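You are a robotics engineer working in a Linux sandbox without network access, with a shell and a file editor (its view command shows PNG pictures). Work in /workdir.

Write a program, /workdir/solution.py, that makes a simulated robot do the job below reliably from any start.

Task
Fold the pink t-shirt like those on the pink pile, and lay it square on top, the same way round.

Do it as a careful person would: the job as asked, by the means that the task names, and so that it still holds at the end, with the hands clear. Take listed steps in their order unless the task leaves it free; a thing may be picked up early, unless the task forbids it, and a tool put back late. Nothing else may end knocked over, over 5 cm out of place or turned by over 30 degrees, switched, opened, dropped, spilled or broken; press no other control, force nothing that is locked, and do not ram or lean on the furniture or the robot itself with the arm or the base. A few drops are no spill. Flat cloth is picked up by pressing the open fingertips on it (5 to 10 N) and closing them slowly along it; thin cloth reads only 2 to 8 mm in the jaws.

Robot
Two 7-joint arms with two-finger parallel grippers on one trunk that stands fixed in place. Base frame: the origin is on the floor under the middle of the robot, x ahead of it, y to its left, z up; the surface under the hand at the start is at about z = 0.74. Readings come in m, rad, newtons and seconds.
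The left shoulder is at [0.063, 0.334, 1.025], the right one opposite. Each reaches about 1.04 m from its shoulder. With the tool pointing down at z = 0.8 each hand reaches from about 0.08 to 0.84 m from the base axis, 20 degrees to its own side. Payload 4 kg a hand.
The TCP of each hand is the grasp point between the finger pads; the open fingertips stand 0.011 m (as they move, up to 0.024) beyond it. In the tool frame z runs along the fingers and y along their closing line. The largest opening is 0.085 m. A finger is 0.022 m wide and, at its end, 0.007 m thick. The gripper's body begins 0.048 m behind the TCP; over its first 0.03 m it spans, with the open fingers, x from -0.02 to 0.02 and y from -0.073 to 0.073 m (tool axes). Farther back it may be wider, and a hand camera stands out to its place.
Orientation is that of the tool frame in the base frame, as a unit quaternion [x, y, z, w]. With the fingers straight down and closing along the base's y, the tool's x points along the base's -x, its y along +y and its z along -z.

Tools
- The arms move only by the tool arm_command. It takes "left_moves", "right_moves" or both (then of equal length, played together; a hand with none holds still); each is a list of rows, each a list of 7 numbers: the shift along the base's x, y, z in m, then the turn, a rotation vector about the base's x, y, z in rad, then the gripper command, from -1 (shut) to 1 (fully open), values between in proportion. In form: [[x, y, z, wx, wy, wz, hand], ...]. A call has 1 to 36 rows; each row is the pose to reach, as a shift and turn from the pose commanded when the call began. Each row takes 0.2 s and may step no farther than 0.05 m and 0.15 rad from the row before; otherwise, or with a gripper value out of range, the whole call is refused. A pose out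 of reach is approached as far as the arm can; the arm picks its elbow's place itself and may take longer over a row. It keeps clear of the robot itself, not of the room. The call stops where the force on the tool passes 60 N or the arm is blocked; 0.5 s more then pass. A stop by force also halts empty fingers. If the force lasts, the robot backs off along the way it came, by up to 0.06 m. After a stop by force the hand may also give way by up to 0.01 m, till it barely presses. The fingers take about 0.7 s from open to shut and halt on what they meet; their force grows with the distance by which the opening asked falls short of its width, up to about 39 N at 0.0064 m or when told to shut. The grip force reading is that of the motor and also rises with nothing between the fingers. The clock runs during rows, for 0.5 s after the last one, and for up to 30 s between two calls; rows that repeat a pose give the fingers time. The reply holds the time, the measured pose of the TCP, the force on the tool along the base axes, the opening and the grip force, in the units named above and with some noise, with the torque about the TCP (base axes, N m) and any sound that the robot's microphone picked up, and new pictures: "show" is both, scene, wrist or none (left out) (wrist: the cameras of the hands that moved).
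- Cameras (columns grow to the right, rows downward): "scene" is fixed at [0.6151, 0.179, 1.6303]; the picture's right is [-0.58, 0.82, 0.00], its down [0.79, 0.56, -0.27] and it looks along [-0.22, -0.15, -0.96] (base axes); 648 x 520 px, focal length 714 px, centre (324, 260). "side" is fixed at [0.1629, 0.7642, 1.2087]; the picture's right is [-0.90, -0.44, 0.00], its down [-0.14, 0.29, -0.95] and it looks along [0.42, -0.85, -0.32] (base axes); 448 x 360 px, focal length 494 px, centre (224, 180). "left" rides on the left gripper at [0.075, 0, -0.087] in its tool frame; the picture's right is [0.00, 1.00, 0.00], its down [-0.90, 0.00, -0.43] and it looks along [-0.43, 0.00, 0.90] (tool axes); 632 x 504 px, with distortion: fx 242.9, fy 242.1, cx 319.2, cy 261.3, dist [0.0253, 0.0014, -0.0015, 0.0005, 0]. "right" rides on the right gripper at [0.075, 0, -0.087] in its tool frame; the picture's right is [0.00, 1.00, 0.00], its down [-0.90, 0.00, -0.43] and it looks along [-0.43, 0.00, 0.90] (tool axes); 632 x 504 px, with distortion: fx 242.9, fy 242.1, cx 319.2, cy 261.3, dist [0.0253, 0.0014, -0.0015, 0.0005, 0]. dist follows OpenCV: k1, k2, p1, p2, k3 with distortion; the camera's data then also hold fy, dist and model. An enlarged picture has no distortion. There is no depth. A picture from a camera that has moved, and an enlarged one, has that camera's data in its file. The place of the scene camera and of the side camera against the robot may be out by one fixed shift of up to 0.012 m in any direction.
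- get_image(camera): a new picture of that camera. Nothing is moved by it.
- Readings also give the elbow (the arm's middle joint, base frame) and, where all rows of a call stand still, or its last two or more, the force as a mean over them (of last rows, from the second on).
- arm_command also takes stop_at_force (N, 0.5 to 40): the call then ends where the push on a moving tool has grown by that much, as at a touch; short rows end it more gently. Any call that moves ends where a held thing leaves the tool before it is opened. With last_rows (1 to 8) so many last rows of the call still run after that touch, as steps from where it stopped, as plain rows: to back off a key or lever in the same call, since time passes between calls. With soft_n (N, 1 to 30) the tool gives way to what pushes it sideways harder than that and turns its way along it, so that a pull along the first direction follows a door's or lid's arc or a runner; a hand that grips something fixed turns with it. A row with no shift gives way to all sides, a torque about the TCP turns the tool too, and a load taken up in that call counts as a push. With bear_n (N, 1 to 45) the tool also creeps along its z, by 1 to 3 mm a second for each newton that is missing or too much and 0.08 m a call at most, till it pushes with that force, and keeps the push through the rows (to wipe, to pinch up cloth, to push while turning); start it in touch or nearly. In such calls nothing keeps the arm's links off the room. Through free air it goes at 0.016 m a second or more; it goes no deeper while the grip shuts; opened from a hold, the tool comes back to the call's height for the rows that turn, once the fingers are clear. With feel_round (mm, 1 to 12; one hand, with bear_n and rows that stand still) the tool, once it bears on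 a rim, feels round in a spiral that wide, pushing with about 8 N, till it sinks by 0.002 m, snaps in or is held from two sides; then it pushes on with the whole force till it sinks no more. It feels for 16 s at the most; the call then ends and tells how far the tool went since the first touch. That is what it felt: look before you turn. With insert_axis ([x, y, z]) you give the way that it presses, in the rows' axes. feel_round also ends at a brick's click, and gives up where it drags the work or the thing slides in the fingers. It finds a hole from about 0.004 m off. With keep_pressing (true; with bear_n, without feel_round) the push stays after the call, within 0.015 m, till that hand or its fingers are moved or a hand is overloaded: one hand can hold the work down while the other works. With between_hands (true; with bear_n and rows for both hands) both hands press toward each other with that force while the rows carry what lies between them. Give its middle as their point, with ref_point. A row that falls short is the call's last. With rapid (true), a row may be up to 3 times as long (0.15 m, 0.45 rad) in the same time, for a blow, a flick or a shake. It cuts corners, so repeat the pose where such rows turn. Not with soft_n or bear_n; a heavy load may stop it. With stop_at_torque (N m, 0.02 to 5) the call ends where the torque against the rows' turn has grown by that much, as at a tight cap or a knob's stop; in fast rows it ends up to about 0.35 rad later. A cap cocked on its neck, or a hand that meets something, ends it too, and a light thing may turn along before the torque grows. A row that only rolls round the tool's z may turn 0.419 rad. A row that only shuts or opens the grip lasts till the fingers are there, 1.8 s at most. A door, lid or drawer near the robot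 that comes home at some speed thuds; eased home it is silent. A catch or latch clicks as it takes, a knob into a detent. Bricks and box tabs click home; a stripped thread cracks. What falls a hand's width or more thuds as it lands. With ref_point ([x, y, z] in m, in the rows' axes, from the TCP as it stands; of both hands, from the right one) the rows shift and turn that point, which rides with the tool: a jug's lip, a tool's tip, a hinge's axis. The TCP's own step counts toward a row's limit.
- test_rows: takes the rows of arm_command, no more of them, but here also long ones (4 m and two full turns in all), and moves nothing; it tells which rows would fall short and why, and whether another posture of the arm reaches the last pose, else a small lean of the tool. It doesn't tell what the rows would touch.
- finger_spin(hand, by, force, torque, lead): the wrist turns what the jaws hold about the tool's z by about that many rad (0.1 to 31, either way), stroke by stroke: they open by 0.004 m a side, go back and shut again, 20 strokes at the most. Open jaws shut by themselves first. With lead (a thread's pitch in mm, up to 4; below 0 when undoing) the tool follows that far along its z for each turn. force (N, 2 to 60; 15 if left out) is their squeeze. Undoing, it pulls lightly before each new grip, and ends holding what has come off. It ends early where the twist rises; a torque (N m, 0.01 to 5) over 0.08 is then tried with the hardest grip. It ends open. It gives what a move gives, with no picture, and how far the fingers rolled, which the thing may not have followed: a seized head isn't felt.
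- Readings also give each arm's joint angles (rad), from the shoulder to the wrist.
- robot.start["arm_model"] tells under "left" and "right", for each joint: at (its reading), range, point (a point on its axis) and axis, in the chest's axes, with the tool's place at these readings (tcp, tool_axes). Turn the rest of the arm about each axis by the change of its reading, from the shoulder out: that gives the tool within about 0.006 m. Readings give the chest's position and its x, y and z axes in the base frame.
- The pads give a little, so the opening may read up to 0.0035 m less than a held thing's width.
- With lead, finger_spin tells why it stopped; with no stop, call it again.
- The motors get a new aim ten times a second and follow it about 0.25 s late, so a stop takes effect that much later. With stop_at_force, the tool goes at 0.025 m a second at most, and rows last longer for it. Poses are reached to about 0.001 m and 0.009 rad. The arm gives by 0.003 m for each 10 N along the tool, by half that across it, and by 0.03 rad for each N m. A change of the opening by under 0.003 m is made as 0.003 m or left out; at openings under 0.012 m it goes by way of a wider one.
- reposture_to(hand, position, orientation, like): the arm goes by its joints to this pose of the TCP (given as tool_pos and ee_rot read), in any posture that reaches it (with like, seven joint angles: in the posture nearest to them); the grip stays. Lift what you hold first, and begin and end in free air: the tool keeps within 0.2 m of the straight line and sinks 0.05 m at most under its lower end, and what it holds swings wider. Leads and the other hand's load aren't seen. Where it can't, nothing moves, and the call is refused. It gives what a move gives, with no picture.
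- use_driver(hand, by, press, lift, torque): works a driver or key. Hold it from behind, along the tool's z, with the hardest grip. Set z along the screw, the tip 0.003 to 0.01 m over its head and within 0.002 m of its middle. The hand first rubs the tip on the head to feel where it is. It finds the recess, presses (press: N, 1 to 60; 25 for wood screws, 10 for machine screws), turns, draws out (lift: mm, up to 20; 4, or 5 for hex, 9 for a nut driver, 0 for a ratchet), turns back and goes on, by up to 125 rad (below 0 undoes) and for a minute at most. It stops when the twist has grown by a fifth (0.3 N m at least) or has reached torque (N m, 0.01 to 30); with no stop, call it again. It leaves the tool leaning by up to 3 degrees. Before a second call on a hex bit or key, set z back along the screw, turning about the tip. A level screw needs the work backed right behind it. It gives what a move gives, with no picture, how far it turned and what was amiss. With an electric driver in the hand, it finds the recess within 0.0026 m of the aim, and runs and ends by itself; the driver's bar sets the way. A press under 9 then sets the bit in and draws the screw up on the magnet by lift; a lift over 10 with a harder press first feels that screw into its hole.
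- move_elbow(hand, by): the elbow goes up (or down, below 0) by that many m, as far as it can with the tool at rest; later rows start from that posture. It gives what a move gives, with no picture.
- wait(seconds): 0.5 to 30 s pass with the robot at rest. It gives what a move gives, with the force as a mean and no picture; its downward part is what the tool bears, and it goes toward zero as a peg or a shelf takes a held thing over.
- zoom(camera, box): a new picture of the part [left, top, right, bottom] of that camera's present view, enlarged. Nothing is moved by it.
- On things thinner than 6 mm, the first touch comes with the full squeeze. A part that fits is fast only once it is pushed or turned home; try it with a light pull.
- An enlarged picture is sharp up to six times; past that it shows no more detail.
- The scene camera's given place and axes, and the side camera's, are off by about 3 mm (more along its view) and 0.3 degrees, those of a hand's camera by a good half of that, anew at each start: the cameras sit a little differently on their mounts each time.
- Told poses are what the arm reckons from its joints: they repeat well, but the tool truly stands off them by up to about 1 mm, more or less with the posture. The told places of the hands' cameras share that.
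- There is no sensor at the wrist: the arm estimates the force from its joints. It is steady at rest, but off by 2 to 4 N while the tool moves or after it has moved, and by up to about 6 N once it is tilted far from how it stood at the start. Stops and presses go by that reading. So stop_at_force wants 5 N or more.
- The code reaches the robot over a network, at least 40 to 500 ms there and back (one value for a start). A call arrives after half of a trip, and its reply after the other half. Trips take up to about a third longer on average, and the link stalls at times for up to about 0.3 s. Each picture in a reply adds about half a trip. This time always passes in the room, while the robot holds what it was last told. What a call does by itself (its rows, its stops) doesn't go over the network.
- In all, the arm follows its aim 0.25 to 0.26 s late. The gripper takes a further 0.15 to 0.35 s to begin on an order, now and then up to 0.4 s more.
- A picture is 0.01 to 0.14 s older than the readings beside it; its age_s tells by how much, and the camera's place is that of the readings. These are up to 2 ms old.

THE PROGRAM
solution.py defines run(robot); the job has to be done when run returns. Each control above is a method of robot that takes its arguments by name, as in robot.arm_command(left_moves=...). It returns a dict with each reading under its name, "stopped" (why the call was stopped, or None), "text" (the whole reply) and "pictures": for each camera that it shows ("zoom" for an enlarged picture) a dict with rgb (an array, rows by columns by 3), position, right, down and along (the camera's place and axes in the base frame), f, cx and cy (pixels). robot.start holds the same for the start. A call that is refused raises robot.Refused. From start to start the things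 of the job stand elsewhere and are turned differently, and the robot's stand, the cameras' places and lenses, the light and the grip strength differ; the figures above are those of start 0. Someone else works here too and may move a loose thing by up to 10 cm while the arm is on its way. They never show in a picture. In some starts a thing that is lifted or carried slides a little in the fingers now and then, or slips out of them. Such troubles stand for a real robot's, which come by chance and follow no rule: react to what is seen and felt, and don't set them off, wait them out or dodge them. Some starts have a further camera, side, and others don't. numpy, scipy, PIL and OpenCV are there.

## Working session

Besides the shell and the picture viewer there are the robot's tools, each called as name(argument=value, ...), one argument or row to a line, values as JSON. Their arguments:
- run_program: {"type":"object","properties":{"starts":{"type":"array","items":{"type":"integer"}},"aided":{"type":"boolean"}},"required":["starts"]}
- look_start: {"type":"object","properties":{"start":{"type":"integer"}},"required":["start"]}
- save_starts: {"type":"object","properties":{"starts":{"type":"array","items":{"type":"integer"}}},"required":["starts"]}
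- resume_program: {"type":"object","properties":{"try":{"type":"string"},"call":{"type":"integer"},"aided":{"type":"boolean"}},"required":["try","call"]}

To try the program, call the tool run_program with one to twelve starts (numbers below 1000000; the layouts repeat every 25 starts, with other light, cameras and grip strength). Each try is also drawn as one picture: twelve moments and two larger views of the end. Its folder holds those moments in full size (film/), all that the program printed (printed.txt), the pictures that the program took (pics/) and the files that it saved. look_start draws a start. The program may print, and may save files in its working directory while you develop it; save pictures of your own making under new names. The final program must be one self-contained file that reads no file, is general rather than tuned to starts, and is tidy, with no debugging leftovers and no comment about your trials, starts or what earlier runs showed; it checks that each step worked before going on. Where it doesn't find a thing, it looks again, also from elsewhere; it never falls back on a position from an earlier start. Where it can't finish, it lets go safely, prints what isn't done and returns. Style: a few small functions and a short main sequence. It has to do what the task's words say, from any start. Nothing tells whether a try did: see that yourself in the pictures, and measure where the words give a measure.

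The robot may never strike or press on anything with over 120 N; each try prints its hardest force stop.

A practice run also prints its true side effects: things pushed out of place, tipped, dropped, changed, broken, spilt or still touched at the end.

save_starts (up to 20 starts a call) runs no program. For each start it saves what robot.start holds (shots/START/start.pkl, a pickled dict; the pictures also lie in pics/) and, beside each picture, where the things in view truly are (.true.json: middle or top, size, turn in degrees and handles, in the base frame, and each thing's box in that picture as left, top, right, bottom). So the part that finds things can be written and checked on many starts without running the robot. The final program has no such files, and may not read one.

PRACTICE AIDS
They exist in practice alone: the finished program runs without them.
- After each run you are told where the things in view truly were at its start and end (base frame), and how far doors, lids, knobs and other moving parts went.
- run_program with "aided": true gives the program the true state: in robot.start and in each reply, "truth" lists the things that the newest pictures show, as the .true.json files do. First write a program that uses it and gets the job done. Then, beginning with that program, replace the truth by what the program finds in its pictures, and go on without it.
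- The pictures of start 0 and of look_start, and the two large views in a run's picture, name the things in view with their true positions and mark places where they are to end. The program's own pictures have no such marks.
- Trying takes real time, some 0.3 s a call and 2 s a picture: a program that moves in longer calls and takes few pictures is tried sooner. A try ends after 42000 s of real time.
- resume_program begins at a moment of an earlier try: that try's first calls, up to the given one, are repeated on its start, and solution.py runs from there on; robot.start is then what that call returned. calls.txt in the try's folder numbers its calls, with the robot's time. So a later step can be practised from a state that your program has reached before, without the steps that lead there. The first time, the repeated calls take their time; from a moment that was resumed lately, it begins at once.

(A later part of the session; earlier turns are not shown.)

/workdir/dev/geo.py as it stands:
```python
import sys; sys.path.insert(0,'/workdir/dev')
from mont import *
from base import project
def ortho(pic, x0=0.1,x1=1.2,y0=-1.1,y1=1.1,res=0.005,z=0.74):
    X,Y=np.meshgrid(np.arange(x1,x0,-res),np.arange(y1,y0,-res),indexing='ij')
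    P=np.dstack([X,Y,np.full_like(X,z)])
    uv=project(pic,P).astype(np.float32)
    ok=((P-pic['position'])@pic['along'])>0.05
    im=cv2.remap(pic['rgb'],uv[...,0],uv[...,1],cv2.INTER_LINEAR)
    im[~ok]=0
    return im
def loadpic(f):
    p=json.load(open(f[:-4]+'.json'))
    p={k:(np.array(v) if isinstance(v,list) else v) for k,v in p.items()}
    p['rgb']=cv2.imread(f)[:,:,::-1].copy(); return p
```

```bash
cd /workdir && cat dev/p_task.py
```

```text
# ---------------------------------------------------------------- the job

OUTLINE = both_halves(PATTERN)
LENGTH = -PATTERN[-1, 1]
PARTS = {'top': PATTERN[:5], 'sleeve': PATTERN[4:9], 'flank': PATTERN[8:10], 'hem': PATTERN[9:]}
SLEEVE_TIP, HEM_CORNER = PATTERN[6], PATTERN[9]
TRAIL = 1.7


def views_of(target, height=0.36):
    """A view pose for each hand, on its own side of the target and with its camera toward the other."""
    for apart in np.arange(0.18, 0.5, 0.04):
        poses = {hand: view_pose(hand, target + (0, SIDE[hand] * apart), height, -SIDE[hand] * np.pi / 2)
                 for hand in HANDS}
        if gaps_between(*(arm_shape(hand, pose)[1] for hand, pose in poses.items()))[0, 0] > 0.06:
            break
    return poses


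def nearer_hand(point):
    return min(HANDS, key=lambda hand: distance(hand, point))


def share(one, other):
    """Which hands take two points with the least stretch."""
    return min((HANDS, HANDS[::-1]), key=lambda hands: distance(hands[0], one) ** 4 + distance(hands[1], other) ** 4)


def strain(hand, point, easy=0.68):
    far = distance(hand, point)
    return 10 * (np.maximum(0, far - easy) ** 2 + np.maximum(0, 0.36 - far) ** 2)


def direction(frame, way):
    return unit(placed(frame, way) - frame[:2])


def turned(vector, by):
    return np.linalg.norm(vector) * heading(angle(vector) + by)


class Job:
    def __init__(self, robot):
        self.arms = Arms(robot)
        self.pile = self.table = self.view = self.shirt = None

    def survey(self):
        """Find the table, the pile and the t-shirt."""
        pictures = self.arms.pictures({h: view_pose(h, np.array([0.5, 0.3 * SIDE[h]]), 0.48) for h in HANDS})
        pictures += self.arms.pictures({h: view_pose(h, np.array([0.78, 0.35 * SIDE[h]]), 0.45) for h in HANDS})
        self.table = find_table(pictures)
        rough = find_folded(View(pictures, TABLE + 0.03))[0]
        self.pile = np.array([*rough, TABLE + 0.03])
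        hand = nearer_hand(rough)
        close = self.arms.pictures({OTHER[hand]: rest_pose(OTHER[hand]), hand: view_pose(hand, rough[:2], 0.3)})[1]
        aside = max(pictures, key=lambda p: from_above(p, TABLE)[1][polygon(placed(rough, rectangle(FOLDED)))].min()
                    * min(0.25, np.linalg.norm((p['position'] - close['position'])[:2])))
        top = height_of_print([close, aside], rough)
        self.pile = np.array([*find_folded(View([close], top))[0], top])
        heap = cells_of(largest(View(pictures, pile=self.pile).cloth)).mean(axis=0)
        self.view = View(self.arms.pictures({'left': view_pose('left', heap, 0.4), 'right': rest_pose('right')})[:1],
                         pile=self.pile)
        self.shirt = largest(self.view.cloth)
        log('pile', self.pile, 'table', cells_of(self.table).min(axis=0), cells_of(self.table).max(axis=0))

    def look(self, target, height=0.36, z=TABLE + 0.005):
        """Look at the t-shirt from above, and again from elsewhere while part of it is out of sight."""
        pictures = self.arms.pictures(views_of(target, height))
        for _ in range(3):
            self.view = View(pictures, z, self.pile)
            self.shirt = largest(self.view.cloth)
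            near_pile = polygon(placed(self.pile, rectangle(FOLDED + 0.16)))
            cut = self.shirt & ndimage.binary_dilation(~self.view.seen, iterations=2) & ~near_pile
            if not cut.any():
                break
            pictures += self.arms.pictures(views_of(cells_of(largest(cut)).mean(axis=0), height))
        if area(self.shirt) < 0.005:
            raise Setback('the t-shirt is not in sight')

    def room(self):
        """For each cell, the distance to the table's edge or to the pile."""
        return depth_in(self.table & ~polygon(placed(self.pile, rectangle(FOLDED + 0.04))))

    def middle_of_work(self):
        """The free place on the table that is most convenient for both hands."""
        spots = np.array([(x, y) for x in np.arange(0.5, 0.7, 0.02) for y in np.arange(-0.4, 0.45, 0.02)])
        cost = 10 * np.maximum(0, 0.25 - lookup(self.room(), spots)) + np.linalg.norm(spots - (0.55, 0.05), axis=1)
        return spots[np.argmin(cost)]

    def hold(self, points, turn=0.0, lean=(0, 0)):
        """Poses that hold the cloth at these points, the hands turned by an angle from how they stand."""
        return choose({hand: hold_options(hand, point, self.arms.pose[hand][3] + turn, lean)
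                       for hand, point in points.items()})

    def hang_and_lay(self, ends, way, turn, hanging, drag=0.07, level=TABLE, speed=0.35, pitch=0.0):
        """Lift the cloth till it hangs, turn it, and draw it down along a heading till the hands are at their ends."""
        arms = self.arms
        now, final = np.mean([arms.pose[hand][:3] for hand in ends], axis=0), np.mean(list(ends.values()), axis=0)
        begin, top = final - heading(way) * (hanging + drag), level + hanging + 0.03

        def at(middle, z, part=1.0, lean=pitch):
            return self.hold({hand: np.array([*(middle + turned(end - final, turn * (part - 1))), z])
                              for hand, end in ends.items()}, turn * part, lean * heading(way + turn * (part - 1)))

        if len(ends) == 1:
            rising = [at(now[:2], top, 0)] + [at(now[:2] + (begin - now[:2]) * part, top + 0.02, part) for part in (0.25, 0.5, 0.75, 1)]
        else:
            rising = [at(now[:2] + (begin - now[:2]) * part ** 2, now[2] + (top + 0.03 - now[2]) * min(1, 1.4 * part), part)
                      for part in (0.3, 0.65, 1)]
        laying = [at(begin + (final - begin) * part, level + (top - level) * height + 0.012, 1, min(pitch, most))
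                  for part, height, most in ((0.25, 0.76, 2), (0.6, 0.36, 0.8), (0.9, 0.04, 0.3), (1, 0, 0.2))]
        arms.carry(*rising, speed=speed, pause=1)
        arms.carry(*laying)
        arms.release(ends)

    def trail(self, middle, turn):
        """Hang the t-shirt from the left hand and trail it, so that its lowest point lies free for the right hand."""
        arms, way, begin = self.arms, heading(TRAIL), middle + (0.05, -0.15)
        arms.carry({'left': shifted(arms.pose['left'], 0.1 * UP)},
                   self.hold({'left': np.array([*begin, TABLE + 0.55])}, turn), speed=0.4)
        end = np.array([*(begin + 0.58 * way), TABLE + 0.13])
        arms.carry({**self.hold({'left': end}), 'right': view_pose('right', begin + 0.15 * way, 0.4)})
        strip = largest(View([arms.robot.get_image(camera='right')['pictures']['right']], pile=self.pile).cloth)
        if area(strip) < 0.003:
            raise Setback('the end of the hanging t-shirt is not in sight')
        cells = cells_of(strip)
        tip = cells[np.argmin(cells @ way)]
        inward = unit(cells[np.linalg.norm(cells - tip, axis=1) < 0.04].mean(axis=0) - tip)
        log('far end', tip, inward)
        arms.pinch({'right': choose({'right': pinch_options('right', tip + 0.02 * inward, angle(inward)),
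                                     'left': [(0, arms.pose['left'])]})['right']}, inward)

    def lay_across(self, middle):
        """Draw the cloth out between both hands, short of taut, and lay it down toward the robot."""
        arms = self.arms
        line = (arms.pose['left'] - arms.pose['right'])[:3]
        gap = min(np.linalg.norm(line), 0.47)
        points = {h: np.array([middle[0] + 0.1, middle[1] + SIDE[h] * gap / 2, TABLE + 0.3]) for h in HANDS}
        arms.carry({h: shifted(arms.pose[h], 0.06 * UP) for h in HANDS},
                   self.hold(points, wrap(np.pi / 2 - angle(line))), speed=0.35)
        if gap < 0.46:
            taut = not arms.move({h: shifted(arms.pose[h], (0, SIDE[h] * (0.47 - gap) / 2, 0)) for h in HANDS},
                                 speed=0.05, stop_at_force=6)
            gap = np.linalg.norm((arms.pose['left'] - arms.pose['right'])[:3]) - 0.03 * taut
        log('gap', gap)
        near = max(0.38, cells_of(self.table)[:, 0].min() + 0.06)
        self.hang_and_lay({h: np.array([near, middle[1] + SIDE[h] * gap / 2]) for h in HANDS}, np.pi, 0, 0.3, 0.08)
        self.look(middle)

    def shake_out(self, tip, way):
        """Lay the t-shirt down by an end and the end farthest from it, which spreads much of it."""
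        arms, middle = self.arms, self.middle_of_work()
        turn = np.clip(wrap(TRAIL + 1.05 - way), -1, 1)
        log('middle', middle, 'tip', tip, way, turn)
        arms.go({'right': rest_pose('right')})
        arms.pinch(choose({'left': pinch_options('left', tip, way + np.pi / 2, then=turn)}), -heading(way))
        self.trail(middle, turn)
        self.lay_across(middle)

    def sleeve_tip(self, frame, side):
        out = direction(frame, (side, 0.15))
        return farthest(self.shirt, placed(frame, SLEEVE_TIP * (side, 1)), out, 0.07) - 0.022 * out

    def hem_corner(self, frame, side):
        out = direction(frame, (side, -1))
        return farthest(self.shirt, placed(frame, HEM_CORNER * (side, 1)), out, 0.14) - 0.024 * out

    def hang_by_diagonal(self, frame):
        """Hang the t-shirt by a sleeve and the opposite corner of the hem, which lets a tucked collar fall out."""
        plans = []
        for side in (-1, 1):
            points = self.sleeve_tip(frame, side), self.hem_corner(frame, -side)
            plans.append(cheapest({hand: pinch_options(hand, point, frame[2] + np.pi / 2)
                                   for hand, point in zip(share(*points), points)}))
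        self.arms.pinch(min(plans, key=lambda plan: plan[1])[0])
        self.lay_across(self.middle_of_work())

    def plan_flat(self, points, spots, hanging, pull):
        """The frame in which to lay the t-shirt, so that it has room and all is in reach, and the hands for its spots."""
        room, best = self.room(), (np.inf,)
        edge = np.vstack([spaced(OUTLINE, 0.04)[0], (0, -LENGTH / 2)])
        pairs = np.array([[(0.25 * side, -0.16), (0.16 * side, -0.455)] for side in (-1, 1)]
                         + [[(-0.085, -0.03), (0.085, -0.03)], [(-0.15, -0.46), (0.15, -0.46)]])
        middles = np.array([(x, y) for x in np.arange(0.42, 0.73, 0.01) for y in np.arange(-0.4, 0.45, 0.02)])
        for way in np.radians(np.arange(-30, 31, 10)):
            frame = np.array([*(heading(way) * LENGTH / 2), way])
            ends = placed(frame, spots + (0, pull))
            common = 30 * np.maximum(0, 0.035 - lookup(room, middles[:, None] + placed(frame, edge)).min(axis=1))
            common += 10 * np.maximum(0, 0.005 - lookup(room, middles[:, None] + placed(frame, edge + (0, pull))).min(axis=1))
            for one, other in placed(frame, pairs):
                common += np.min([strain(a, middles + one) + strain(b, middles + other) for a, b in (HANDS, HANDS[::-1])], 0)
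            for left in (0, 1):
                cost = common.copy()
                for line in (ends[left] - ends[1 - left], points[left] - points[1 - left]):
                    cost += 2 * max(0, abs(wrap(angle(line) - np.pi / 2)) - 1.2)
                for hand, k in zip(HANDS, (left, 1 - left)):
                    begins = middles + ends[k] - heading(way) * (hanging + 0.05)
                    cost += strain(hand, points[k]) + strain(hand, middles + ends[k]) + strain(hand, begins, 0.8)
                    cost += 5 * np.maximum(0, 0.36 - begins[:, 0]) + 20 * np.maximum(0, distance(hand, begins) - 0.97)
                if cost.min() < best[0]:
                    best = cost.min(), frame + (*middles[np.argmin(cost)], 0), HANDS[::-1] if left else HANDS
        log('plan', *best)
        return best[1:]

    def hang_by_shoulders(self, frame):
        """Hang the t-shirt by its shoulders and lay it on its front."""
        grip, pull = np.array([V['u'], np.interp(V['u'], *PATTERN[:7].T)]), V['pull']
        outward = [direction(frame, (side * 0.5, 0.87)) for side in (-1, 1)]
        points = np.array([edge_near(self.shirt, placed(frame, grip * (side, 1)), out) - 0.008 * out
                           for side, out in zip((-1, 1), outward)])
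        over = shows_front(self.view, frame)
        spots = (grip - (0.016, 0.005)) * np.array([(-1, 1), (1, 1)]) * (-1 if over else 1, 1)
        hanging = LENGTH + spots[0, 1] - 0.02
        flat, hands = self.plan_flat(points, spots, hanging, pull)
        ends, points = dict(zip(hands, placed(flat, spots + (0, pull)))), dict(zip(hands, points))
        turn = np.subtract(*(wrap(angle(at['left'] - at['right']) - np.pi / 2) for at in (ends, points)))
        log('shoulder hang', 'over', over, 'turn', turn)
        self.arms.pinch(choose({h: pinch_options(h, points[h], angle(out), then=turn) for h, out in zip(hands, outward)}),
                        -heading(frame[2]))
        self.hang_and_lay(ends, flat[2], turn, hanging, 0.05)
        self.look(placed(flat, (0, pull - LENGTH / 2)))
        return flat

    def pull_hem(self, laid, flat):
        """Drag the t-shirt by its hem, which unrolls what is tucked under at the collar."""
        points = np.array([self.hem_corner(laid, side) for side in (-1, 1)])
        along = heading(flat[2])
        pull = max(0.04, (points.mean(axis=0) - placed(flat, (0, 0.017 - LENGTH))) @ along - 0.008)
        log('hem', within(laid, points), pull)
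        hands = share(*points)
        self.arms.pinch(choose({h: pinch_options(h, point, flat[2]) for h, point in zip(hands, points)}), along)
        self.arms.carry(*(self.hold({h: np.array([*(point - by * along), TABLE + z]) for h, point in zip(hands, points)})
                          for by, z in ((0.02, 0.02), (pull - 0.015, 0.02), (pull, 0.012))), speed=0.12)
        self.arms.release()
        self.look(placed(flat, (0, -LENGTH / 2)))

    def state(self):
        frame, error = fit_outline(self.shirt, OUTLINE, spill=1.0)
        parts = [np.array([matches(self.shirt, frame, (part * (side, 1))[::side]) for side in (-1, 1)]) for part in PARTS.values()]
        log('state', frame, error, *parts, shows_front(self.view, frame))
        return frame, parts

    def spread(self):
        """Hang and lay the t-shirt, each time by the best ends that show, till it lies flat on its front."""
        for _ in range(5):
            frame, (top, sleeve, flank, hem) = self.state()
            if min(*top, *hem) > 0.7 and min(flank) > 0.5 and not shows_front(self.view, frame):
                return frame
            if min(top) > 0.7:
                flat = self.hang_by_shoulders(frame)
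                frame, (top, sleeve, flank, hem) = self.state()
                if min(hem) > 0.6 and V['pull']:
                    self.pull_hem(frame, flat)
            elif min(hem) > 0.8 and min(flank) > 0.5 and min(sleeve) > 0.15:
                self.hang_by_diagonal(frame)
            else:
                room = self.room()
                tips = sorted(protrusions(self.shirt), key=lambda found: lookup(room, found[0][None])[0] < 0.025)
                tip, way = tips[0]
                self.shake_out(tip - 0.016 * heading(way), way)
        raise Setback('the t-shirt would not lie flat')

    def fold(self, spots, crease, way, arc, land, pitch):
        """Take two spots, each given by ways to pinch it, over the crease, which is square to the fold's direction."""
        def path(grips):
            ways, cost = [], 0
            for part, height in ((0.15, 0.65), (0.5, 1), (0.8, 0.75), (1, 0)):
                options = {}
                for hand, grip in grips.items():
                    held = grip[:2] + way * PINCH / 2 * abs(np.sin(grip[3] - angle(way)))
                    free = (crease - held) @ way
                    spot = grip[:2] + (held + 2 * free * way - grip[:2]) * part
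                    options[hand] = hold_options(hand, [*spot, TABLE + land + height * max(0, min(arc, 0.75 * free) - land)],
                                                 grip[3], grip[4:6] - way * (pitch + grip[4:6] @ way) * part)
                poses, more = cheapest(options)
                ways, cost = ways + [poses], cost + more / 4
            return ways, cost

        plans = [cheapest({hand: sum((pinch_options(hand, point, angle(inward)) for point, inward in pinches), [])
                           for hand, pinches in zip(hands, spots)}) for hands in (HANDS, HANDS[::-1])]
        grips = min(plans, key=lambda plan: plan[1] + path(plan[0])[1])[0]
        self.arms.pinch(grips, way)
        ways = path(self.arms.pose)[0]
        log('fold', *self.arms.pose.values(), *ways[-1].values())
        self.arms.carry(*ways, speed=0.15)
        self.arms.release()

    def fold_side(self, frame, side, width):
        out, along = direction(frame, (side, 0)), heading(frame[2])
        cuff = farthest(self.shirt, placed(frame, (side * 0.25, -0.16)), out, 0.13)
        sleeve = edge_near(self.shirt, cuff - 0.025 * along, out)
        hem = edge_near(self.shirt, placed(frame, (side * 0.125, -LENGTH)), -along)
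        corner = edge_near(self.shirt, hem + 0.04 * out + 0.025 * along, out)
        log('side', side, within(frame, [cuff, sleeve, hem, corner]))
        self.fold([[(sleeve - 0.005 * out, -out)],
                   [(corner - 0.005 * out, -out), (corner - 0.015 * out - 0.02 * along, along + 0.01 * out)]],
                  placed(frame, (side * width, 0)), -out, V['side_arc'], 0.018, 0.6)
        self.look(placed(frame, (0, -LENGTH / 2)))

    def fold_half(self, frame):
        along = heading(frame[2])
        if V['grip'] == 'edge':
            spots = [[(edge_near(self.shirt, placed(frame, (side * 0.08, -0.02)), along) - (V['bite'] - 0.02) * along, -along)] for side in (-1, 1)]
        else:
            outs = [direction(frame, (side, 0)) for side in (-1, 1)]
            spots = [[(edge_near(self.shirt, placed(frame, (side * 0.1, -0.04)), out) - (V['bite'] - 0.02) * out, -out)] for side, out in zip((-1, 1), outs)]
        self.fold(spots, placed(frame, (0, -LENGTH / 2 - 0.002)), -along, V['arc'], 0.028, 0.5)
        self.look(placed(frame, (0, -0.75 * LENGTH)), 0.33, TABLE + 0.015)

    def slide(self, hand, out, end, final, level, length=0.19):
        arms = self.arms
        first = arms.pose[hand][:2] - length * out
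        last = end - length * heading(final)
        via = last - min(0.22, (last - first) @ heading(final) - 0.1) * heading(final)
        turn = wrap(angle(via - first) - angle(out) + np.pi) - np.pi
        total = turn + wrap(final - angle(via - first))
        track = [(first, t) for t in np.linspace(0, turn, 10)[1:]] + [(t, turn) for t in np.linspace(first, via, 4)[1:]]
        track += [(via, t) for t in np.linspace(turn, total, 3)[1:]] + [(t, total) for t in np.linspace(via, last, 5)[1:]]
        ways = []
        for tail, by in track:
            spot = tail + length * heading(angle(out) + by)
            near = np.clip((0.24 - np.linalg.norm(spot - self.pile[:2])) / 0.08 + 1, 0, 1)
            z = TABLE + 0.02 + near * (level - TABLE - 0.02 + V['clear'] * min(1, np.linalg.norm(spot - end) / 0.15))
            ways.append(self.hold({hand: np.array([*spot, z + 0.012])}, by))
        log('slide', np.array([w[hand][:4] for w in ways[::2]]))
        arms.carry(*ways, speed=0.18)
        arms.release([hand])

    def packet(self, way):
        packet, size = box_around(self.shirt)
        quarters = np.round(wrap(way - packet[2]) / (np.pi / 2))
        packet[2], size = packet[2] + quarters * np.pi / 2, size[::-1] if quarters % 2 else size
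        log('packet', packet, size)
        return packet, size

    def corners(self, packet, size, lead):
        out = direction(packet, lead)
        return np.array([edge_near(self.shirt, placed(packet, lead * size / 2 + across * lead[::-1]), out)
                         - (0.025 if lead[1] > 0 else 0.012) * out for across in (-0.08, 0.08)]), out

    def stack_with_both(self, way):
        lead = np.array(V['lead'], float)
        packet, size = self.packet(way)
        points, out = self.corners(packet, size, lead)
        hands = HANDS if points[0, 1] > points[1, 1] else HANDS[::-1]
        turn = -np.pi / 2 - wrap(way - np.pi)
        self.arms.pinch(choose({h: pinch_options(h, p, angle(out), then=turn) for h, p in zip(hands, points)}), -out)
        shift = np.array([0.05, 0])
        self.arms.carry(*(self.hold({h: np.array([*(packet[:2] + shift * part + turned(p - packet[:2], turn * part)), TABLE + z])
                                     for h, p in zip(hands, points)}, turn * part)
                          for part, z in ((0.05, 0.03), (0.25, 0.04), (0.5, 0.04), (0.75, 0.04), (0.95, 0.03), (1, 0.018))), speed=0.15)
        self.arms.release()
        self.look(packet[:2] + shift, 0.33, TABLE + 0.015)
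        packet, size = self.packet(way + turn)
        points, out = self.corners(packet, size, lead)
        ends = placed(self.pile, within(packet, points) - 0.005 * lead)
        hands = HANDS if ends[0, 1] > ends[1, 1] else HANDS[::-1]
        turn = wrap(self.pile[2] - packet[2])
        self.arms.pinch(choose({h: pinch_options(h, p, angle(out), then=turn) for h, p in zip(hands, points)}), -out)
        self.hang_and_lay(dict(zip(hands, ends)), angle(direction(self.pile, lead)), turn, size[1] - 0.02, 0.04, self.pile[3] + 0.008, 0.22)
        self.arms.pictures({'left': rest_pose('left'), 'right': view_pose('right', self.pile[:2], 0.33)})

    def stack(self, way):
        """Hang the folded t-shirt by an edge and lay it on the pile."""
        if V['clear'] == 'two':
            return self.stack_with_both(way)
        packet, size = self.packet(way)
        lead, hand = np.array(V['lead'], float), 'right'
        out, depth = direction(packet, lead), np.abs(lead) @ size
        edge = edge_near(self.shirt, placed(packet, lead * size / 2), out)
        final = angle(direction(self.pile, lead))
        turn = wrap(final - angle(out) + np.pi) - np.pi
        inside = 0.03 if lead[1] > 0 else 0.012
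        end = placed(self.pile, within(packet, edge) - (inside + 0.005) * lead)
        self.arms.go({'left': rest_pose('left')})
        self.arms.pinch(choose({hand: pinch_options(hand, edge - inside * out, angle(out),
                                                    then=turn - azimuth(hand, end) + azimuth(hand, edge))}), -out)
        if V['clear'] is None:
            self.hang_and_lay({hand: end}, final, turn, depth - inside, 0.04, self.pile[3] + 0.008, 0.22, V['pitch'])
        else:
            self.slide(hand, out, end, final, self.pile[3] + 0.008)
        self.arms.pictures({hand: view_pose(hand, self.pile[:2], 0.33)})


def refined(mask, frame, corners):
    """A frame fitted anew, near where it was, to lay an outline on the mask's edge."""
    depth, (points, normals) = depth_in(mask), spaced(corners, 0.006)
    return optimize.minimize(
        lambda f: np.minimum(misfit(depth, placed(f, points), placed(f, normals) - f[:2]), 0.02).mean(), frame,
        method='Nelder-Mead', options={'initial_simplex': frame + np.vstack([np.zeros(3), np.diag([0.01, 0.01, 0.03])])}).x


def outline(left, right):
    """The t-shirt's outline with its sides folded in to these widths."""
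    halves = [PATTERN if width > 0.2 else np.vstack([PATTERN[:4], (width, np.interp(width, *PATTERN[:7].T)),
                                                     (width, -LENGTH), PATTERN[-1]]) for width in (left, right)]
    return np.vstack([halves[0][::-1] * (-1, 1), halves[1]])


def run(robot):
    job = Job(robot)
    try:
        job.survey()
        frame = job.spread()
        job.fold_side(frame, 1, 0.102)
        frame = refined(job.shirt, frame, outline(1, 0.104))
        log('frame', frame)
        job.fold_side(frame, -1, 0.102)
        frame = refined(job.shirt, frame, outline(0.104, 0.104))
        log('frame', frame, box_around(job.shirt))
        job.fold_half(frame)
        job.stack(frame[2] + np.pi)
    except Setback as setback:
        print('not done:', setback)
```

```bash
cd /workdir && cat dev/p_head.py dev/p_motion.py dev/p_var.py dev/p_debug.py
```

```text
"""Shake out the pink t-shirt, fold it like those on the pile and lay it on top."""
import cv2
import numpy as np
from scipy import ndimage, optimize
from scipy.spatial.transform import Rotation

HANDS = ('left', 'right')
OTHER = {'left': 'right', 'right': 'left'}
SIDE = {'left': 1.0, 'right': -1.0}
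SHOULDER = {h: np.array([0.063, 0.334 * SIDE[h], 1.025]) for h in HANDS}
UPPER_ARM, FOREARM, WRIST_TO_TCP = 0.421, 0.315, 0.31
OPEN, PINCH = 0.085, 0.04
TABLE = 0.74
UP = np.array([0.0, 0.0, 1.0])

# The top view's grid in the base frame.
CELL, ORIGIN, GRID = 0.002, np.array([0.1, -1.1]), (520, 1050)

# Half of the t-shirt's outline: across from its middle, and up from its collar.
PATTERN = np.array([(0, -0.019), (0.03, -0.014), (0.0575, 0), (0.067, -0.01), (0.15, -0.047), (0.21, -0.088),
                    (0.269, -0.136), (0.209, -0.2245), (0.168, -0.205), (0.165, -0.475), (0, -0.475)])
FOLDED = np.array([0.205, 0.232])


class Setback(Exception):
    """A step did not work out; the job goes on from a fresh look."""


def unit(v):
    return np.asarray(v, float) / (np.linalg.norm(v) + 1e-12)


def heading(a):
    return np.array([np.cos(a), np.sin(a)])


def angle(v):
    return np.arctan2(v[1], v[0])


def wrap(a, period=2 * np.pi):
    return (a + period / 2) % period - period / 2


def placed(frame, points):
    """Points given across and along a frame (x, y, heading), in the base frame."""
    along = heading(frame[2])
    return frame[:2] + np.asarray(points, float) @ np.array([[along[1], -along[0]], along])


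def within(frame, points):
    along = heading(frame[2])
    return (np.asarray(points, float) - frame[:2]) @ np.array([[along[1], -along[0]], along]).T


def both_halves(half):
    return np.vstack([half[::-1] * [-1, 1], half])


def spaced(corners, step):
    """Points along a chain of straight lines, and the normals to their left."""
    points, normals = [], []
    for a, b in zip(corners[:-1], corners[1:]):
        count = int(round(np.linalg.norm(b - a) / step))
        points += [a + (b - a) * (k + 0.5) / count for k in range(count)]
        normals += [heading(angle(b - a) + np.pi / 2)] * count
    return np.array(points), np.array(normals)


def rectangle(size):
    return np.array([(-1, 1), (1, 1), (1, -1), (-1, -1), (-1, 1)]) * size / 2


# ---------------------------------------------------------------- moving
# A pose is x, y, z of the shut fingertips, the heading of the hand's camera, the lean of the fingers toward
# x and y, and the opening.

TIP = 0.0245
ELBOW = 13


def rotation(pose):
    return (Rotation.from_rotvec(pose[..., [5, 4, 3]] * (1, -1, 0)) * Rotation.from_rotvec(pose[..., 3:4] * UP)
            * Rotation.from_quat([1, 0, 0, 0]))


def tcp(pose):
    return pose[:3] - TIP * rotation(pose).apply(UP)


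def shifted(pose, by=(0, 0, 0), opening=None):
    return np.array([*(pose[:3] + by), *pose[3:6], pose[6] if opening is None else opening])


def azimuth(hand, point):
    return angle(np.asarray(point[:2]) - SHOULDER[hand][:2])


def distance(hand, point):
    return np.linalg.norm(np.asarray(point)[..., :2] - SHOULDER[hand][:2], axis=-1)


def arm_shape(hand, poses):
    """For each pose, the reach that is left (below zero if out of reach) and balls that enclose the arm, elbow up."""
    poses = np.atleast_2d(poses)
    x, y, z = np.moveaxis(rotation(poses).as_matrix(), 2, 0)
    tip, shoulder = poses[:, :3], SHOULDER[hand]
    wrist = tip - (TIP + WRIST_TO_TCP) * z
    span = np.linalg.norm(wrist - shoulder, axis=1)
    rise = np.arcsin((wrist - shoulder)[:, 2] / span) + np.arccos(
        np.clip((UPPER_ARM ** 2 + span ** 2 - FOREARM ** 2) / (2 * UPPER_ARM * span), -1, 1))
    elbow = shoulder + UPPER_ARM * np.c_[(heading(angle((wrist - shoulder).T)) * np.cos(rise)).T, np.sin(rise)]
    bend = np.arccos(np.clip(np.sum((wrist - elbow) * z, axis=1) / FOREARM, -1, 1))
    balls = [(tip - 0.03 * z, 0.02 + poses[:, 6] / 2), (tip - 0.11 * z + 0.075 * x, 0.035),
             (tip - 0.2 * z + 0.05 * x, 0.045)]
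    balls += [(tip - 0.09 * z + side * y, 0.035) for side in (-0.035, 0.035)]
    balls += [(tip - back * z, 0.05) for back in (0.15, 0.21, 0.27)]
    balls += [(p, 0.052) for p in (*np.linspace(wrist, elbow, 6), *np.linspace(elbow, shoulder, 6)[1:4])]
    balls += [(np.broadcast_to(shoulder, tip.shape), 0.09)]
    return (np.min([0.72 - span, span - 0.25, (1.95 - bend) * 0.3, (1.42 - rise) * 0.2], axis=0),
            np.stack([np.c_[middle, np.broadcast_to(radius, len(poses))] for middle, radius in balls], axis=1))


def gaps_between(left, right):
    """The clearance of each shape of one arm from each shape of the other."""
    left, right = left[:, None, :, None], right[None, :, None, :]
    return np.min(np.linalg.norm(left[..., :3] - right[..., :3], axis=-1) - left[..., 3] - right[..., 3], axis=(2, 3))


def cheapest(options):
    """Of the (cost, pose) options of each hand, the best that are in reach and keep the arms apart, and their cost."""
    short = {}
    for hand, listed in options.items():
        costs, poses = map(np.array, zip(*listed))
        slack, balls = arm_shape(hand, poses)
        costs = costs + 200 * np.maximum(0, 0.008 - slack)
        best = np.argsort(costs)[:80]
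        short[hand] = costs[best], poses[best], balls[best]
    if len(short) == 1:
        return {hand: short[hand][1][0]}, short[hand][0][0]
    left, right = short['left'], short['right']
    total = left[0][:, None] + right[0] + 60 * np.maximum(0, 0.035 - gaps_between(left[2], right[2]))
    i, j = np.unravel_index(np.argmin(total), total.shape)
    return {'left': left[1][i], 'right': right[1][j]}, total[i, j]


def choose(options):
    return cheapest(options)[0]


def pinch_options(hand, point, closing, z=TABLE, opening=PINCH, then=0.0):
    """Poses with both fingertips on the surface, leaving the wrist room for a turn; askew or leaning ones cost."""
    options = []
    for turn in np.arange(-1.5, 1.51, 0.15):
        for flip in (0, np.pi, -np.pi):
            roll = wrap(closing + np.pi / 2 + turn - azimuth(hand, point), np.pi) + flip
            yaw, most = azimuth(hand, point) + roll, max(abs(roll), abs(roll + then))
            for lean in np.arange(-0.4, 0.95, 0.1) if most < 2.45 else ():
                back = 0.011 * np.cos(lean) * np.clip(lean / 0.3, -1, 1)
                pose = [*(point + back * heading(yaw)), z + 0.011 * abs(np.sin(lean)), yaw, *(lean * heading(yaw))]
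                options.append((abs(turn) + 0.6 * abs(lean) + 0.1 * most, np.array([*pose, opening])))
    return options


def hold_options(hand, point, yaw, lean=(0, 0), opening=0.0):
    """Poses with the fingertips at a point; departing from the lean that is asked for costs."""
    out = heading(azimuth(hand, point))
    yaw = azimuth(hand, point) + np.clip(yaw - azimuth(hand, point), -2.5, 2.5)
    return [(np.hypot(more, aside), np.array([*point, yaw, *(lean + more * out - aside * np.array([0, SIDE[hand]])),
                                              opening]))
            for more in np.arange(-0.6, 1.7, 0.1) for aside in (-0.6, -0.3, 0, 0.2, 0.4)]


def view_pose(hand, target, height=0.4, yaw=None):
    """A pose from which the hand's camera has the target in the middle of what the fingers leave free."""
    out = heading(azimuth(hand, target))
    yaw = angle(out) if yaw is None else yaw
    return choose({hand: [(abs(lean), np.array([*(target[:2] - out * height * np.tan(lean)), TABLE + height, yaw,
                                                *(lean * out), OPEN])) for lean in np.arange(-0.4, 1, 0.05)]})[hand]


def rest_pose(hand):
    return np.array([0.42, 0.62 * SIDE[hand], 1.08, 0.6 * SIDE[hand], 0, 0, OPEN])


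class Arms:
    """Both arms, moved through poses in the base frame."""

    def __init__(self, robot):
        self.robot, self.reply = robot, robot.start
        self.pose = {hand: self.measured(hand, self.reply[hand + '_grip_width']) for hand in HANDS}

    def measured(self, hand, opening):
        turn = Rotation.from_quat(self.reply[hand + '_ee_rot'])
        z = turn.apply(UP)
        lean = unit(z[:2]) * np.arccos(np.clip(-z[2], -1, 1))
        yaw = angle((Rotation.from_rotvec([-lean[1], lean[0], 0]) * turn).apply([1, 0, 0]))
        tip = self.reply[hand + '_tool_pos'] + TIP * z
        unwound = azimuth(hand, tip) - SIDE[hand] * self.reply[hand + '_joint angles'][6]
        return np.array([*tip, unwound + wrap(yaw - unwound), *lean, opening])

    def holds(self, hand):
        return self.pose[hand][6] == 0 and self.reply[hand + '_grip_width'] > 0.0008

    def play(self, rows, **options):
        """One call through a pose per row; tells whether it ran to its end."""
        moves = {}
        for hand, poses in rows.items():
            start, back = tcp(self.pose[hand]), rotation(self.pose[hand]).inv()
            moves[hand + '_moves'] = [np.r_[tcp(p) - start, (rotation(p) * back).as_rotvec(),
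                                            np.clip(2 * p[6] / OPEN - 1, -1, 1)].tolist() for p in poses]
        self.reply = self.robot.arm_command(**moves, **options)
        for hand, poses in rows.items():
            reached = self.measured(hand, poses[-1][6])
            astray = np.linalg.norm(reached[:3] - poses[-1][:3]) > 0.005
            self.pose[hand] = reached if astray or self.reply['stopped'] or 'bear_n' in options else poses[-1]
        return not self.reply['stopped']

    def move(self, *ways, speed=0.22, pause=0, **options):
        """Through way points, each a pose for one hand or both, at about that speed."""
        rapid = speed > 0.23
        last = {hand: self.pose[hand] for way in ways for hand in way}
        rows = {hand: [] for hand in last}
        for way in ways:
            goal = {**last, **way}
            count = max(max(np.linalg.norm((goal[h] - last[h])[:3]) / (0.2 * speed),
                            (abs(goal[h][3] - last[h][3]) + np.linalg.norm((goal[h] - last[h])[4:6]))
                            / (0.25 if rapid else 0.14), 1) for h in last)
            for hand in last:
                rows[hand] += list(np.linspace(last[hand], goal[hand], int(np.ceil(count)) + 1)[1:])
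            last = goal
        for hand in last:
            rows[hand] += [last[hand]] * pause
        if rapid:
            options['rapid'] = True
        return all(self.play({hand: poses[first:first + 36] for hand, poses in rows.items()}, **options)
                   for first in range(0, len(rows[hand]), 36))

    def carry(self, *ways, **options):
        """Move with cloth in the fingers, and check that it stayed there."""
        holding = [hand for hand in HANDS if self.pose[hand][6] == 0]
        if not self.move(*ways, **options) or not all(map(self.holds, holding)):
            raise Setback('the t-shirt slipped or caught on the way')

    def clearance(self, ways):
        """The least gap between the arms on their way through way points."""
        last, gaps = self.pose, []
        for way in ways:
            goal = {**last, **way}
            gaps += list(np.diag(gaps_between(*(arm_shape(h, np.linspace(last[h], goal[h], 10))[1] for h in HANDS))))
            last = goal
        return min(gaps)

    def go(self, poses):
        """Take empty hands to poses in free air, and lift an elbow that has swung aside."""
        for _ in range(2):
            orders = [[poses]] + [[{hand: poses[hand]} for hand in hands if hand in poses] for hands in (HANDS, HANDS[::-1])]
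            self.move(*max(orders, key=lambda ways: min(0.02, self.clearance(ways))), speed=0.5)
            for hand in poses:
                off = arm_shape(hand, self.pose[hand])[1][0, ELBOW, :3] - self.reply[hand + '_elbow']
                if np.linalg.norm(off) > 0.13 and off[2] > 0.02:
                    self.reply = self.robot.move_elbow(hand=hand, by=off[2] + 0.02)
                    log('   elbow', hand, off, arm_shape(hand, self.pose[hand])[1][0, ELBOW, :3] - self.reply[hand + '_elbow'], self.reply['clock'])
            if all(np.linalg.norm((self.pose[hand] - pose)[:3]) < 0.02 for hand, pose in poses.items()):
                return
        raise Setback('a hand did not get where it was sent')

    def pinch(self, poses, inward=(0, 0)):
        """Press the open fingertips on the cloth and close them along it, farther in where they get nothing."""
        self.go({hand: shifted(pose, 0.08 * UP) for hand, pose in poses.items()})
        for _ in range(3):
            if not self.move(*({hand: shifted(pose, height * UP) for hand, pose in poses.items()}
                               for height in (0.03, 0.006))):
                raise Setback('a hand met something on its way down')
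            self.play({hand: [self.pose[hand]] * 2 + [shifted(self.pose[hand], opening=0)] for hand in poses}, bear_n=7)
            poses = {hand: pose for hand, pose in poses.items() if not self.holds(hand)}
            if not poses:
                return
            self.move({hand: shifted(pose, 0.03 * UP) for hand, pose in poses.items()})
            poses = {hand: shifted(pose, (*(0.012 * np.array(inward)), 0)) for hand, pose in poses.items()}
        raise Setback('the fingers closed on nothing')

    def release(self, hands=HANDS, opening=0.035):
        """Open the fingers and draw them out along their length."""
        opened = {hand: shifted(self.pose[hand], opening=opening) for hand in hands}
        self.move(opened)
        self.move(choose({hand: hold_options(hand, pose[:3] + 0.04 * (UP - rotation(pose).apply(UP)), pose[3],
                                             pose[4:6], opening) for hand, pose in opened.items()}))

    def pictures(self, poses):
        self.go(poses)
        return [self.robot.get_image(camera=hand)['pictures'][hand] for hand in poses]

IDS = {0.4891: 0, 0.5042: 1, 0.4931: 2, 0.5338: 3, 0.3743: 4, 0.4823: 5, 0.4836: 6, 0.4319: 7, 0.4306: 8, 0.4651: 9, 0.4804: 10, 0.4671: 11, 0.4195: 12, 0.4987: 13, 0.4521: 14, 0.4237: 15, 0.484: 16, 0.4729: 17, 0.376: 18, 0.4659: 19, 0.4941: 20, 0.5335: 21, 0.4379: 22, 0.5295: 23, 0.4133: 24, 0.4922: 25, 0.5061: 26}
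def variant(k):
    L = [0, 1, 2, 4, 5, 6, 10, 12, 15, 16, 21, 24]
    i = L.index(k) if k in L else 1
    F, S, C = (0, -1), (1, 0), (0, 1)
    lead, clear, pitch = [(F, 'two', 0), (C, None, 1.2), (S, 0.02, 0), (F, None, 0), (F, None, 0.4), (C, None, 0), (C, 'two', 0), (S, None, 0), (S, None, 1.1), (F, 'two', 0), (S, 0.05, 0), (S, 0.035, 0)][i]
    return dict(u=[0.185, 0.175, 0.195][i % 3], pull=[0.12, 0.12, 0.0, 0.08][i % 4], side_arc=[0.12, 0.06][i // 6], grip=['side', 'edge'][k in (1, 6, 10, 12, 21)], bite=[0.026, 0.036][k in (1, 6, 10, 12, 21, 2, 15)], arc=[0.055, 0.09, 0.04][i // 4], lead=lead, clear=clear, pitch=pitch)

import time as _time
_T0 = _time.time()
def log(*a):
    with open('log.txt', 'a') as f:
        print(*[np.round(x, 3).tolist() if isinstance(x, (np.ndarray, float, np.floating)) else x for x in a], file=f)
class _Spy:
    def __init__(s, r): s.r, s.start, s.Refused, s.n = r, r.start, r.Refused, 0
    def __getattr__(s, name):
        def call(**kw):
            m = kw.get('left_moves') or kw.get('right_moves')
            R = getattr(s.r, name)(**kw); s.n += 1
            if name == 'arm_command':
                rows = len(kw.get('left_moves') or kw.get('right_moves'))
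                log(f"#{s.n} t={R['clock']:.1f} real={_time.time()-_T0:.0f} rows={rows}", *[k for k in kw if 'moves' not in k],
                    *[f"| {h[0]}:{R[h+'_tool_pos']} F{R[h+'_force']} w{R[h+'_grip_width']} e{np.round(R[h+'_elbow'],2).tolist()} q7 {R[h+'_joint angles'][6]}" for h in HANDS if h + '_moves' in kw],
                    'STOP ' + R['stopped'][:130] if R['stopped'] else '', *['NOTE ' + l[:200] for l in R['text'].split('\n') if 'reach' in l or 'sound' in l or 'short' in l or 'slip' in l or 'slid' in l])
            else:
                log(f"#{s.n} {name} {kw}")
                for t in R.get('truth') or []:
                    log('   truth', *([t['own_corners'], t['neck'], t['lies_open'], t['top_z'], t['corners']] if 'own_corners' in t else [t['centre'], t['yaw']]))
            return R
        return call
_run = run
def run(robot):
    global V
    k = IDS.get(robot.start['left_tool_pos'][0], 0)
    V = variant(k); log('variant', k, V)
    _run(_Spy(robot))
```

```bash
cd /workdir && cat dev/p_vision.py; cat dev/seq.py dev/last.py dev/look.py
```

```text
# ---------------------------------------------------------------- seeing

def to_cell(points):
    return (np.asarray(points) - ORIGIN) / CELL


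def cells_of(mask):
    return np.argwhere(mask) * CELL + ORIGIN


def lookup(field, points):
    return ndimage.map_coordinates(field, np.moveaxis(to_cell(points), -1, 0), order=1, mode='nearest')


def polygon(corners):
    mask = np.zeros(GRID, np.uint8)
    return cv2.fillPoly(mask, [np.round(to_cell(corners)[:, ::-1] * 8).astype(np.int32)], 1, shift=3) > 0


def depth_in(mask):
    """Distance to the mask's edge, positive inside."""
    inside, outside = (cv2.distanceTransform(m.astype(np.uint8), cv2.DIST_L2, 5) for m in (mask, ~mask))
    return np.where(mask, inside - 0.5, 0.5 - outside).clip(-500, 500) * CELL


def largest(mask):
    labels, count = ndimage.label(mask)
    return labels == 1 + np.argmax(np.bincount(labels.ravel())[1:]) if count else mask


def contour(mask):
    chains, _ = cv2.findContours(mask.astype(np.uint8), cv2.RETR_EXTERNAL, cv2.CHAIN_APPROX_NONE)
    return max(chains, key=len)[:, 0, ::-1] * CELL + ORIGIN


def area(mask):
    return mask.sum() * CELL ** 2


def from_above(picture, z):
    """A hand camera's picture laid on the plane at height z, and how well it shows each cell."""
    axes = np.array([picture['right'], picture['down'], picture['along']], np.float32)
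    cells = np.moveaxis(np.indices(GRID), 0, -1) * CELL + ORIGIN
    rays = (np.dstack([cells, np.full(GRID, z)]) - picture['position']).astype(np.float32)
    x, y, depth = np.moveaxis(rays @ axes.T, -1, 0)
    x, y = (np.clip(v / np.maximum(depth, 1e-3), -3, 3) for v in (x, y))
    k1, k2, p1, p2, k3 = picture.get('dist', np.zeros(5))
    r2 = x * x + y * y
    radial = 1 + r2 * (k1 + r2 * (k2 + r2 * k3))
    column = picture['cx'] + picture['f'] * (x * radial + 2 * p1 * x * y + p2 * (r2 + 2 * x * x))
    row = picture['cy'] + picture.get('fy', picture['f']) * (y * radial + p1 * (r2 + 2 * y * y) + 2 * p2 * x * y)
    clear_of_fingers = y < 0.13
    seen = (depth > 0.05) & (column > 2) & (column < picture['rgb'].shape[1] - 3) & (row > 2) & clear_of_fingers
    rgb = cv2.remap(picture['rgb'].astype(np.float32), column.astype(np.float32), row.astype(np.float32),
                    cv2.INTER_LINEAR)
    return cv2.GaussianBlur(rgb, (0, 0), 0.7), seen * np.abs(rays[..., 2]) / np.linalg.norm(rays, axis=2)


def pinkness(rgb):
    return (rgb[..., 0] + rgb[..., 2] - 2 * rgb[..., 1]) / (rgb.sum(axis=-1) + 30)


def hidden_by(pile, eye, z):
    """The cells at height z that the pile (x, y, heading, top) covers for an eye."""
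    base = placed(pile, rectangle(FOLDED + 0.04))
    top = eye[:2] + (base - eye[:2]) * (eye[2] - z) / (eye[2] - pile[3])
    return polygon(cv2.convexHull(np.vstack([base, top]).astype(np.float32))[:, 0])


class View:
    """Where pink cloth lies, pieced together from pictures."""

    def __init__(self, pictures, z=TABLE + 0.005, pile=None):
        best, self.pink = np.zeros(GRID), np.zeros(GRID, bool)
        for picture in pictures:
            rgb, quality = from_above(picture, z)
            if pile is not None:
                quality[hidden_by(pile, picture['position'], z)] = 0
            self.pink = np.where(quality > best, pinkness(rgb) > 0.115, self.pink)
            best = np.maximum(best, quality)
        self.seen = best > 0
        self.cloth = ndimage.binary_opening(ndimage.binary_fill_holes(self.pink))
        self.printed = self.cloth & ~self.pink


def find_table(pictures):
    """The convex patch of table colour around the pink things."""
    found = np.zeros(GRID, bool)
    for picture in pictures:
        rgb, quality = from_above(picture, TABLE)
        away = -depth_in(ndimage.binary_opening((pinkness(rgb) > 0.115) & (quality > 0), iterations=4))
        around = (away > 0.02) & (away < 0.05) & (quality > 0)
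        if around.any():
            ratio = rgb / np.median(rgb[around], axis=0)
            smooth = ndimage.gaussian_gradient_magnitude(np.log(rgb.sum(axis=2) + 10), 2) < 0.02
            alike = (ratio.min(axis=2) > 0.6) & (np.ptp(ratio, axis=2) < 0.16) & smooth & (quality > 0)
            labels, _ = ndimage.label(ndimage.binary_opening(alike, iterations=3))
            votes = np.bincount(labels[around], minlength=2)[1:]
            found |= ndimage.binary_dilation(labels == 1 + np.argmax(votes), iterations=3)
    if not found.any():
        raise Setback('the table is not in sight')
    return polygon(cv2.convexHull(cells_of(found).astype(np.float32))[:, 0])


def misfit(depth, points, normals):
    """How far each point of an outline lies from a cloth's edge that faces the same way."""
    return np.max([np.abs(lookup(depth, points + normals * by) + by) for by in (-0.008, 0.008)], axis=0)


def fit_outline(mask, corners, tolerance=0.015, spill=0.0):
    """The frame that lays an outline best on the mask's edge, and its cost; spill weighs cloth outside of it."""
    depth = depth_in(mask)
    points, normals = spaced(corners, 0.008)
    edge = np.vstack([chain[::4, 0, ::-1] for chain in cv2.findContours(
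        mask.astype(np.uint8), cv2.RETR_EXTERNAL, cv2.CHAIN_APPROX_NONE)[0]]) * CELL + ORIGIN
    middle = ORIGIN + np.array(GRID) * CELL / 2
    outside = np.clip(-depth_in(polygon(middle + corners)) - 0.01, 0, 0.04)

    def cost(frames, every=1):
        frames = np.atleast_2d(frames)
        turns = np.array([[np.sin(frames[:, 2]), -np.cos(frames[:, 2])], heading(frames[:, 2])])
        spots, faces = (np.einsum('pi,ijf->fpj', v[::every], turns) for v in (points, normals))
        own = np.einsum('fpj,ijf->fpi', edge[::every] - frames[:, None, :2], turns)
        return (np.minimum(misfit(depth, spots + frames[:, None, :2], faces), tolerance).mean(axis=1)
                + spill * lookup(outside, middle + own).mean(axis=1))

    facing = angle([-lookup(slope, edge) for slope in np.gradient(ndimage.gaussian_filter(depth, 4))])
    frames = np.array([(*(spot - placed(np.array([0, 0, turn]), point)), turn)
                       for spot, face in zip(edge, facing) for point, normal in zip(points[::7], normals[::7])
                       for turn in face - angle(normal) + np.pi / 2 + np.array([-0.1, 0.1])])
    fits = [optimize.minimize(lambda f: cost(f)[0], frame, method='Nelder-Mead', options={
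        'initial_simplex': frame + np.vstack([np.zeros(3), np.diag([0.005, 0.005, 0.05])]), 'xatol': 3e-4})
        for frame in frames[np.argsort(cost(frames, 3))[:16]]]
    best = min(fits, key=lambda fit: fit.fun)
    return np.array([*best.x[:2], wrap(best.x[2])]), best.fun


def box_around(mask):
    """The frame and size of the least rectangle around a mask."""
    middle, size, turn = cv2.minAreaRect(cells_of(mask).astype(np.float32))
    return np.array([*middle, np.radians(turn + 90)]), np.array(size) + CELL


def find_folded(view):
    """The frame and size of a folded t-shirt, headed for its collar: the print lies away from that."""
    if area(view.cloth) < 0.03:
        raise Setback('no folded t-shirt is in sight')
    frame, error = fit_outline(view.cloth, rectangle(np.full(2, FOLDED.mean())), 0.02)
    core = (depth_in(view.cloth) > 0.07) & polygon(placed(frame, rectangle(FOLDED - 0.08)))
    mask = view.cloth & (depth_in(core) > -0.078)
    if error > 0.014 or area(view.printed & mask) < 4e-4:
        raise Setback('no folded t-shirt is in sight')
    frame, size = box_around(mask)
    quarters = np.round(wrap(angle(frame[:2] - cells_of(view.printed & mask).mean(axis=0)) - frame[2]) / (np.pi / 2))
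    return np.array([*frame[:2], wrap(frame[2] + quarters * np.pi / 2)]), size[::-1] if quarters % 2 else size


def height_of_print(pictures, frame):
    """The height at which two pictures agree on the print inside a frame."""
    patch = polygon(placed(frame, rectangle(FOLDED - 0.05)))
    low, high = TABLE, TABLE + 0.1
    for _ in range(2):
        heights = np.linspace(low, high, 9)
        scores = [np.corrcoef([pinkness(from_above(p, z)[0][patch]) for p in pictures])[0, 1] for z in heights]
        z = heights[np.argmax(scores)]
        low, high = z - 0.01, z + 0.01
    return z


def protrusions(mask):
    """Tips that stand out of a heap, with their headings; those set off by notches, as a sleeve is, come first."""
    beyond = -depth_in(depth_in(mask) > min(0.035, 0.8 * depth_in(mask).max())) - 0.035
    notches = (depth_in(depth_in(mask) > -0.04) > 0.042) & ~mask
    labels, count = ndimage.label(mask & (beyond > 0.004))
    found = []
    for part in (labels == label for label in range(1, count + 1)):
        if area(part) > 1e-4:
            cells, out = cells_of(part), beyond[part]
            tip, root = cells[out > out.max() - 0.006].mean(axis=0), cells[out < out.min() + 0.004].mean(axis=0)
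            found.append((area(part) * (area(notches & (depth_in(part) > -0.03)) + 2e-5), tip, angle(tip - root)))
    return [(tip, way) for _, tip, way in sorted(found, key=lambda f: -f[0])]


def farthest(mask, near, way, radius):
    """The point of the mask's edge, within a radius of a place, that lies farthest along a direction."""
    edge = contour(mask)
    edge = edge[np.linalg.norm(edge - near, axis=1) < radius]
    if not len(edge):
        raise Setback('a corner of the t-shirt is not where it belongs')
    return edge[np.argmax(edge @ way)]


def edge_near(mask, point, way):
    """Where the mask's edge crosses the line through a point, going along a direction."""
    steps = np.arange(-0.05, 0.05, 0.001)
    inside = lookup(mask.astype(float), point + steps[:, None] * way) > 0.5
    if not inside.any():
        raise Setback('an edge of the t-shirt is not where it belongs')
    return point + steps[inside].max() * way


def shows_front(view, frame):
    return area(view.printed & polygon(placed(frame, rectangle(np.array([0.16, 0.13])) + (0, -0.14)))) > 4e-4



def matches(mask, frame, corners):
    """The share of a stretch of the outline that lies on the mask's edge."""
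    points, normals = spaced(corners, 0.004)
    return np.mean(misfit(depth_in(mask), placed(frame, points), placed(frame, normals) - frame[:2]) < 0.015)
"""python3 dev/seq.py RUN starts [from] [cols] [half] : one row per try with every look"""
from v import *
run=sys.argv[1]; starts=[int(s) for s in sys.argv[2].split(',')] if sys.argv[2] else None
first=int(sys.argv[3]) if len(sys.argv)>3 else 30; cols=int(sys.argv[4]) if len(sys.argv)>4 else 5; half=float(sys.argv[5]) if len(sys.argv)>5 else .34
ims=[]
for s,d in dirs(run,starts):
    G=[g for g in groups(d) if int(os.path.basename(g[0])[:3])>=first and len(g)>1]
    row=[]
    for g in G[:cols]:
        pics=[loadpic(f) for f in g]; c=centre(pics,.745)
        im,px=show(pics,(c[0]-half,c[0]+half,c[1]-half,c[1]+half),scale=min(1500/cols,300)/(2*half/CELL)); label(im,f'{s} #{os.path.basename(g[0])[:3]}'); row.append(im)
    ims+=row+[np.zeros((5,5,3),np.uint8)]*(cols-len(row))
cv2.imwrite('/workdir/tmp/a.png',mont(ims,cols))
"""python3 dev/last.py RUN starts [n] [half] [z]: the last n two-camera looks of each try, larger"""
from v import *
run=sys.argv[1]; starts=[int(s) for s in sys.argv[2].split(',')] if sys.argv[2] else None
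n=int(sys.argv[3]) if len(sys.argv)>3 else 1; half=float(sys.argv[4]) if len(sys.argv)>4 else .2; z=float(sys.argv[5]) if len(sys.argv)>5 else .75
import geo
ims=[]
for s,d in dirs(run,starts):
    for g in groups(d)[-n:]:
        pics=[loadpic(f) for f in g if 'scene' not in f and 'side' not in f]; c=centre(pics,z)
        p=min(pics,key=lambda p:np.linalg.norm(p['position'][:2]-c))
        im=geo.ortho(p,c[0]-half,c[0]+half,c[1]-half,c[1]+half,2*half/370,z)[:,:,::-1].copy(); label(im,f'{s} #{os.path.basename(g[0])[:3]}'); ims.append(im[:370,:370])
cv2.imwrite('/workdir/tmp/a.png',mont(ims,4))
"""python3 dev/look.py half z cols RUN:start:pic ... : single-camera top views of chosen looks"""
from v import *
import geo
half,z,cols=float(sys.argv[1]),float(sys.argv[2]),int(sys.argv[3]); n=min(1500//cols,500); ims=[]
for a in sys.argv[4:]:
    run,s,k=a.split(':'); d=dirs(run,[int(s)])[0][1]; G=groups(d)
    g=G[int(k)] if int(k)<0 else [g for g in G if int(os.path.basename(g[-1])[:3])>=int(k)][0]
    pics=[loadpic(f) for f in g]; c=centre(pics[-1:] if len(a.split(':')[2])==2 and a.split(':')[2][0]=='0' else pics,z)
    v=View(pics,z); m=largest(v.cloth)
    p=max(pics,key=lambda p:from_above(p,z)[1][m].mean())
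    im=geo.ortho(p,c[0]-half,c[0]+half,c[1]-half,c[1]+half,2*half/n,z)[:n,:n,::-1].copy(); label(im,f'{run} {s} #{os.path.basename(g[0])[:3]}'); ims.append(im)
cv2.imwrite('/workdir/tmp/a.png',mont(ims,cols))
```

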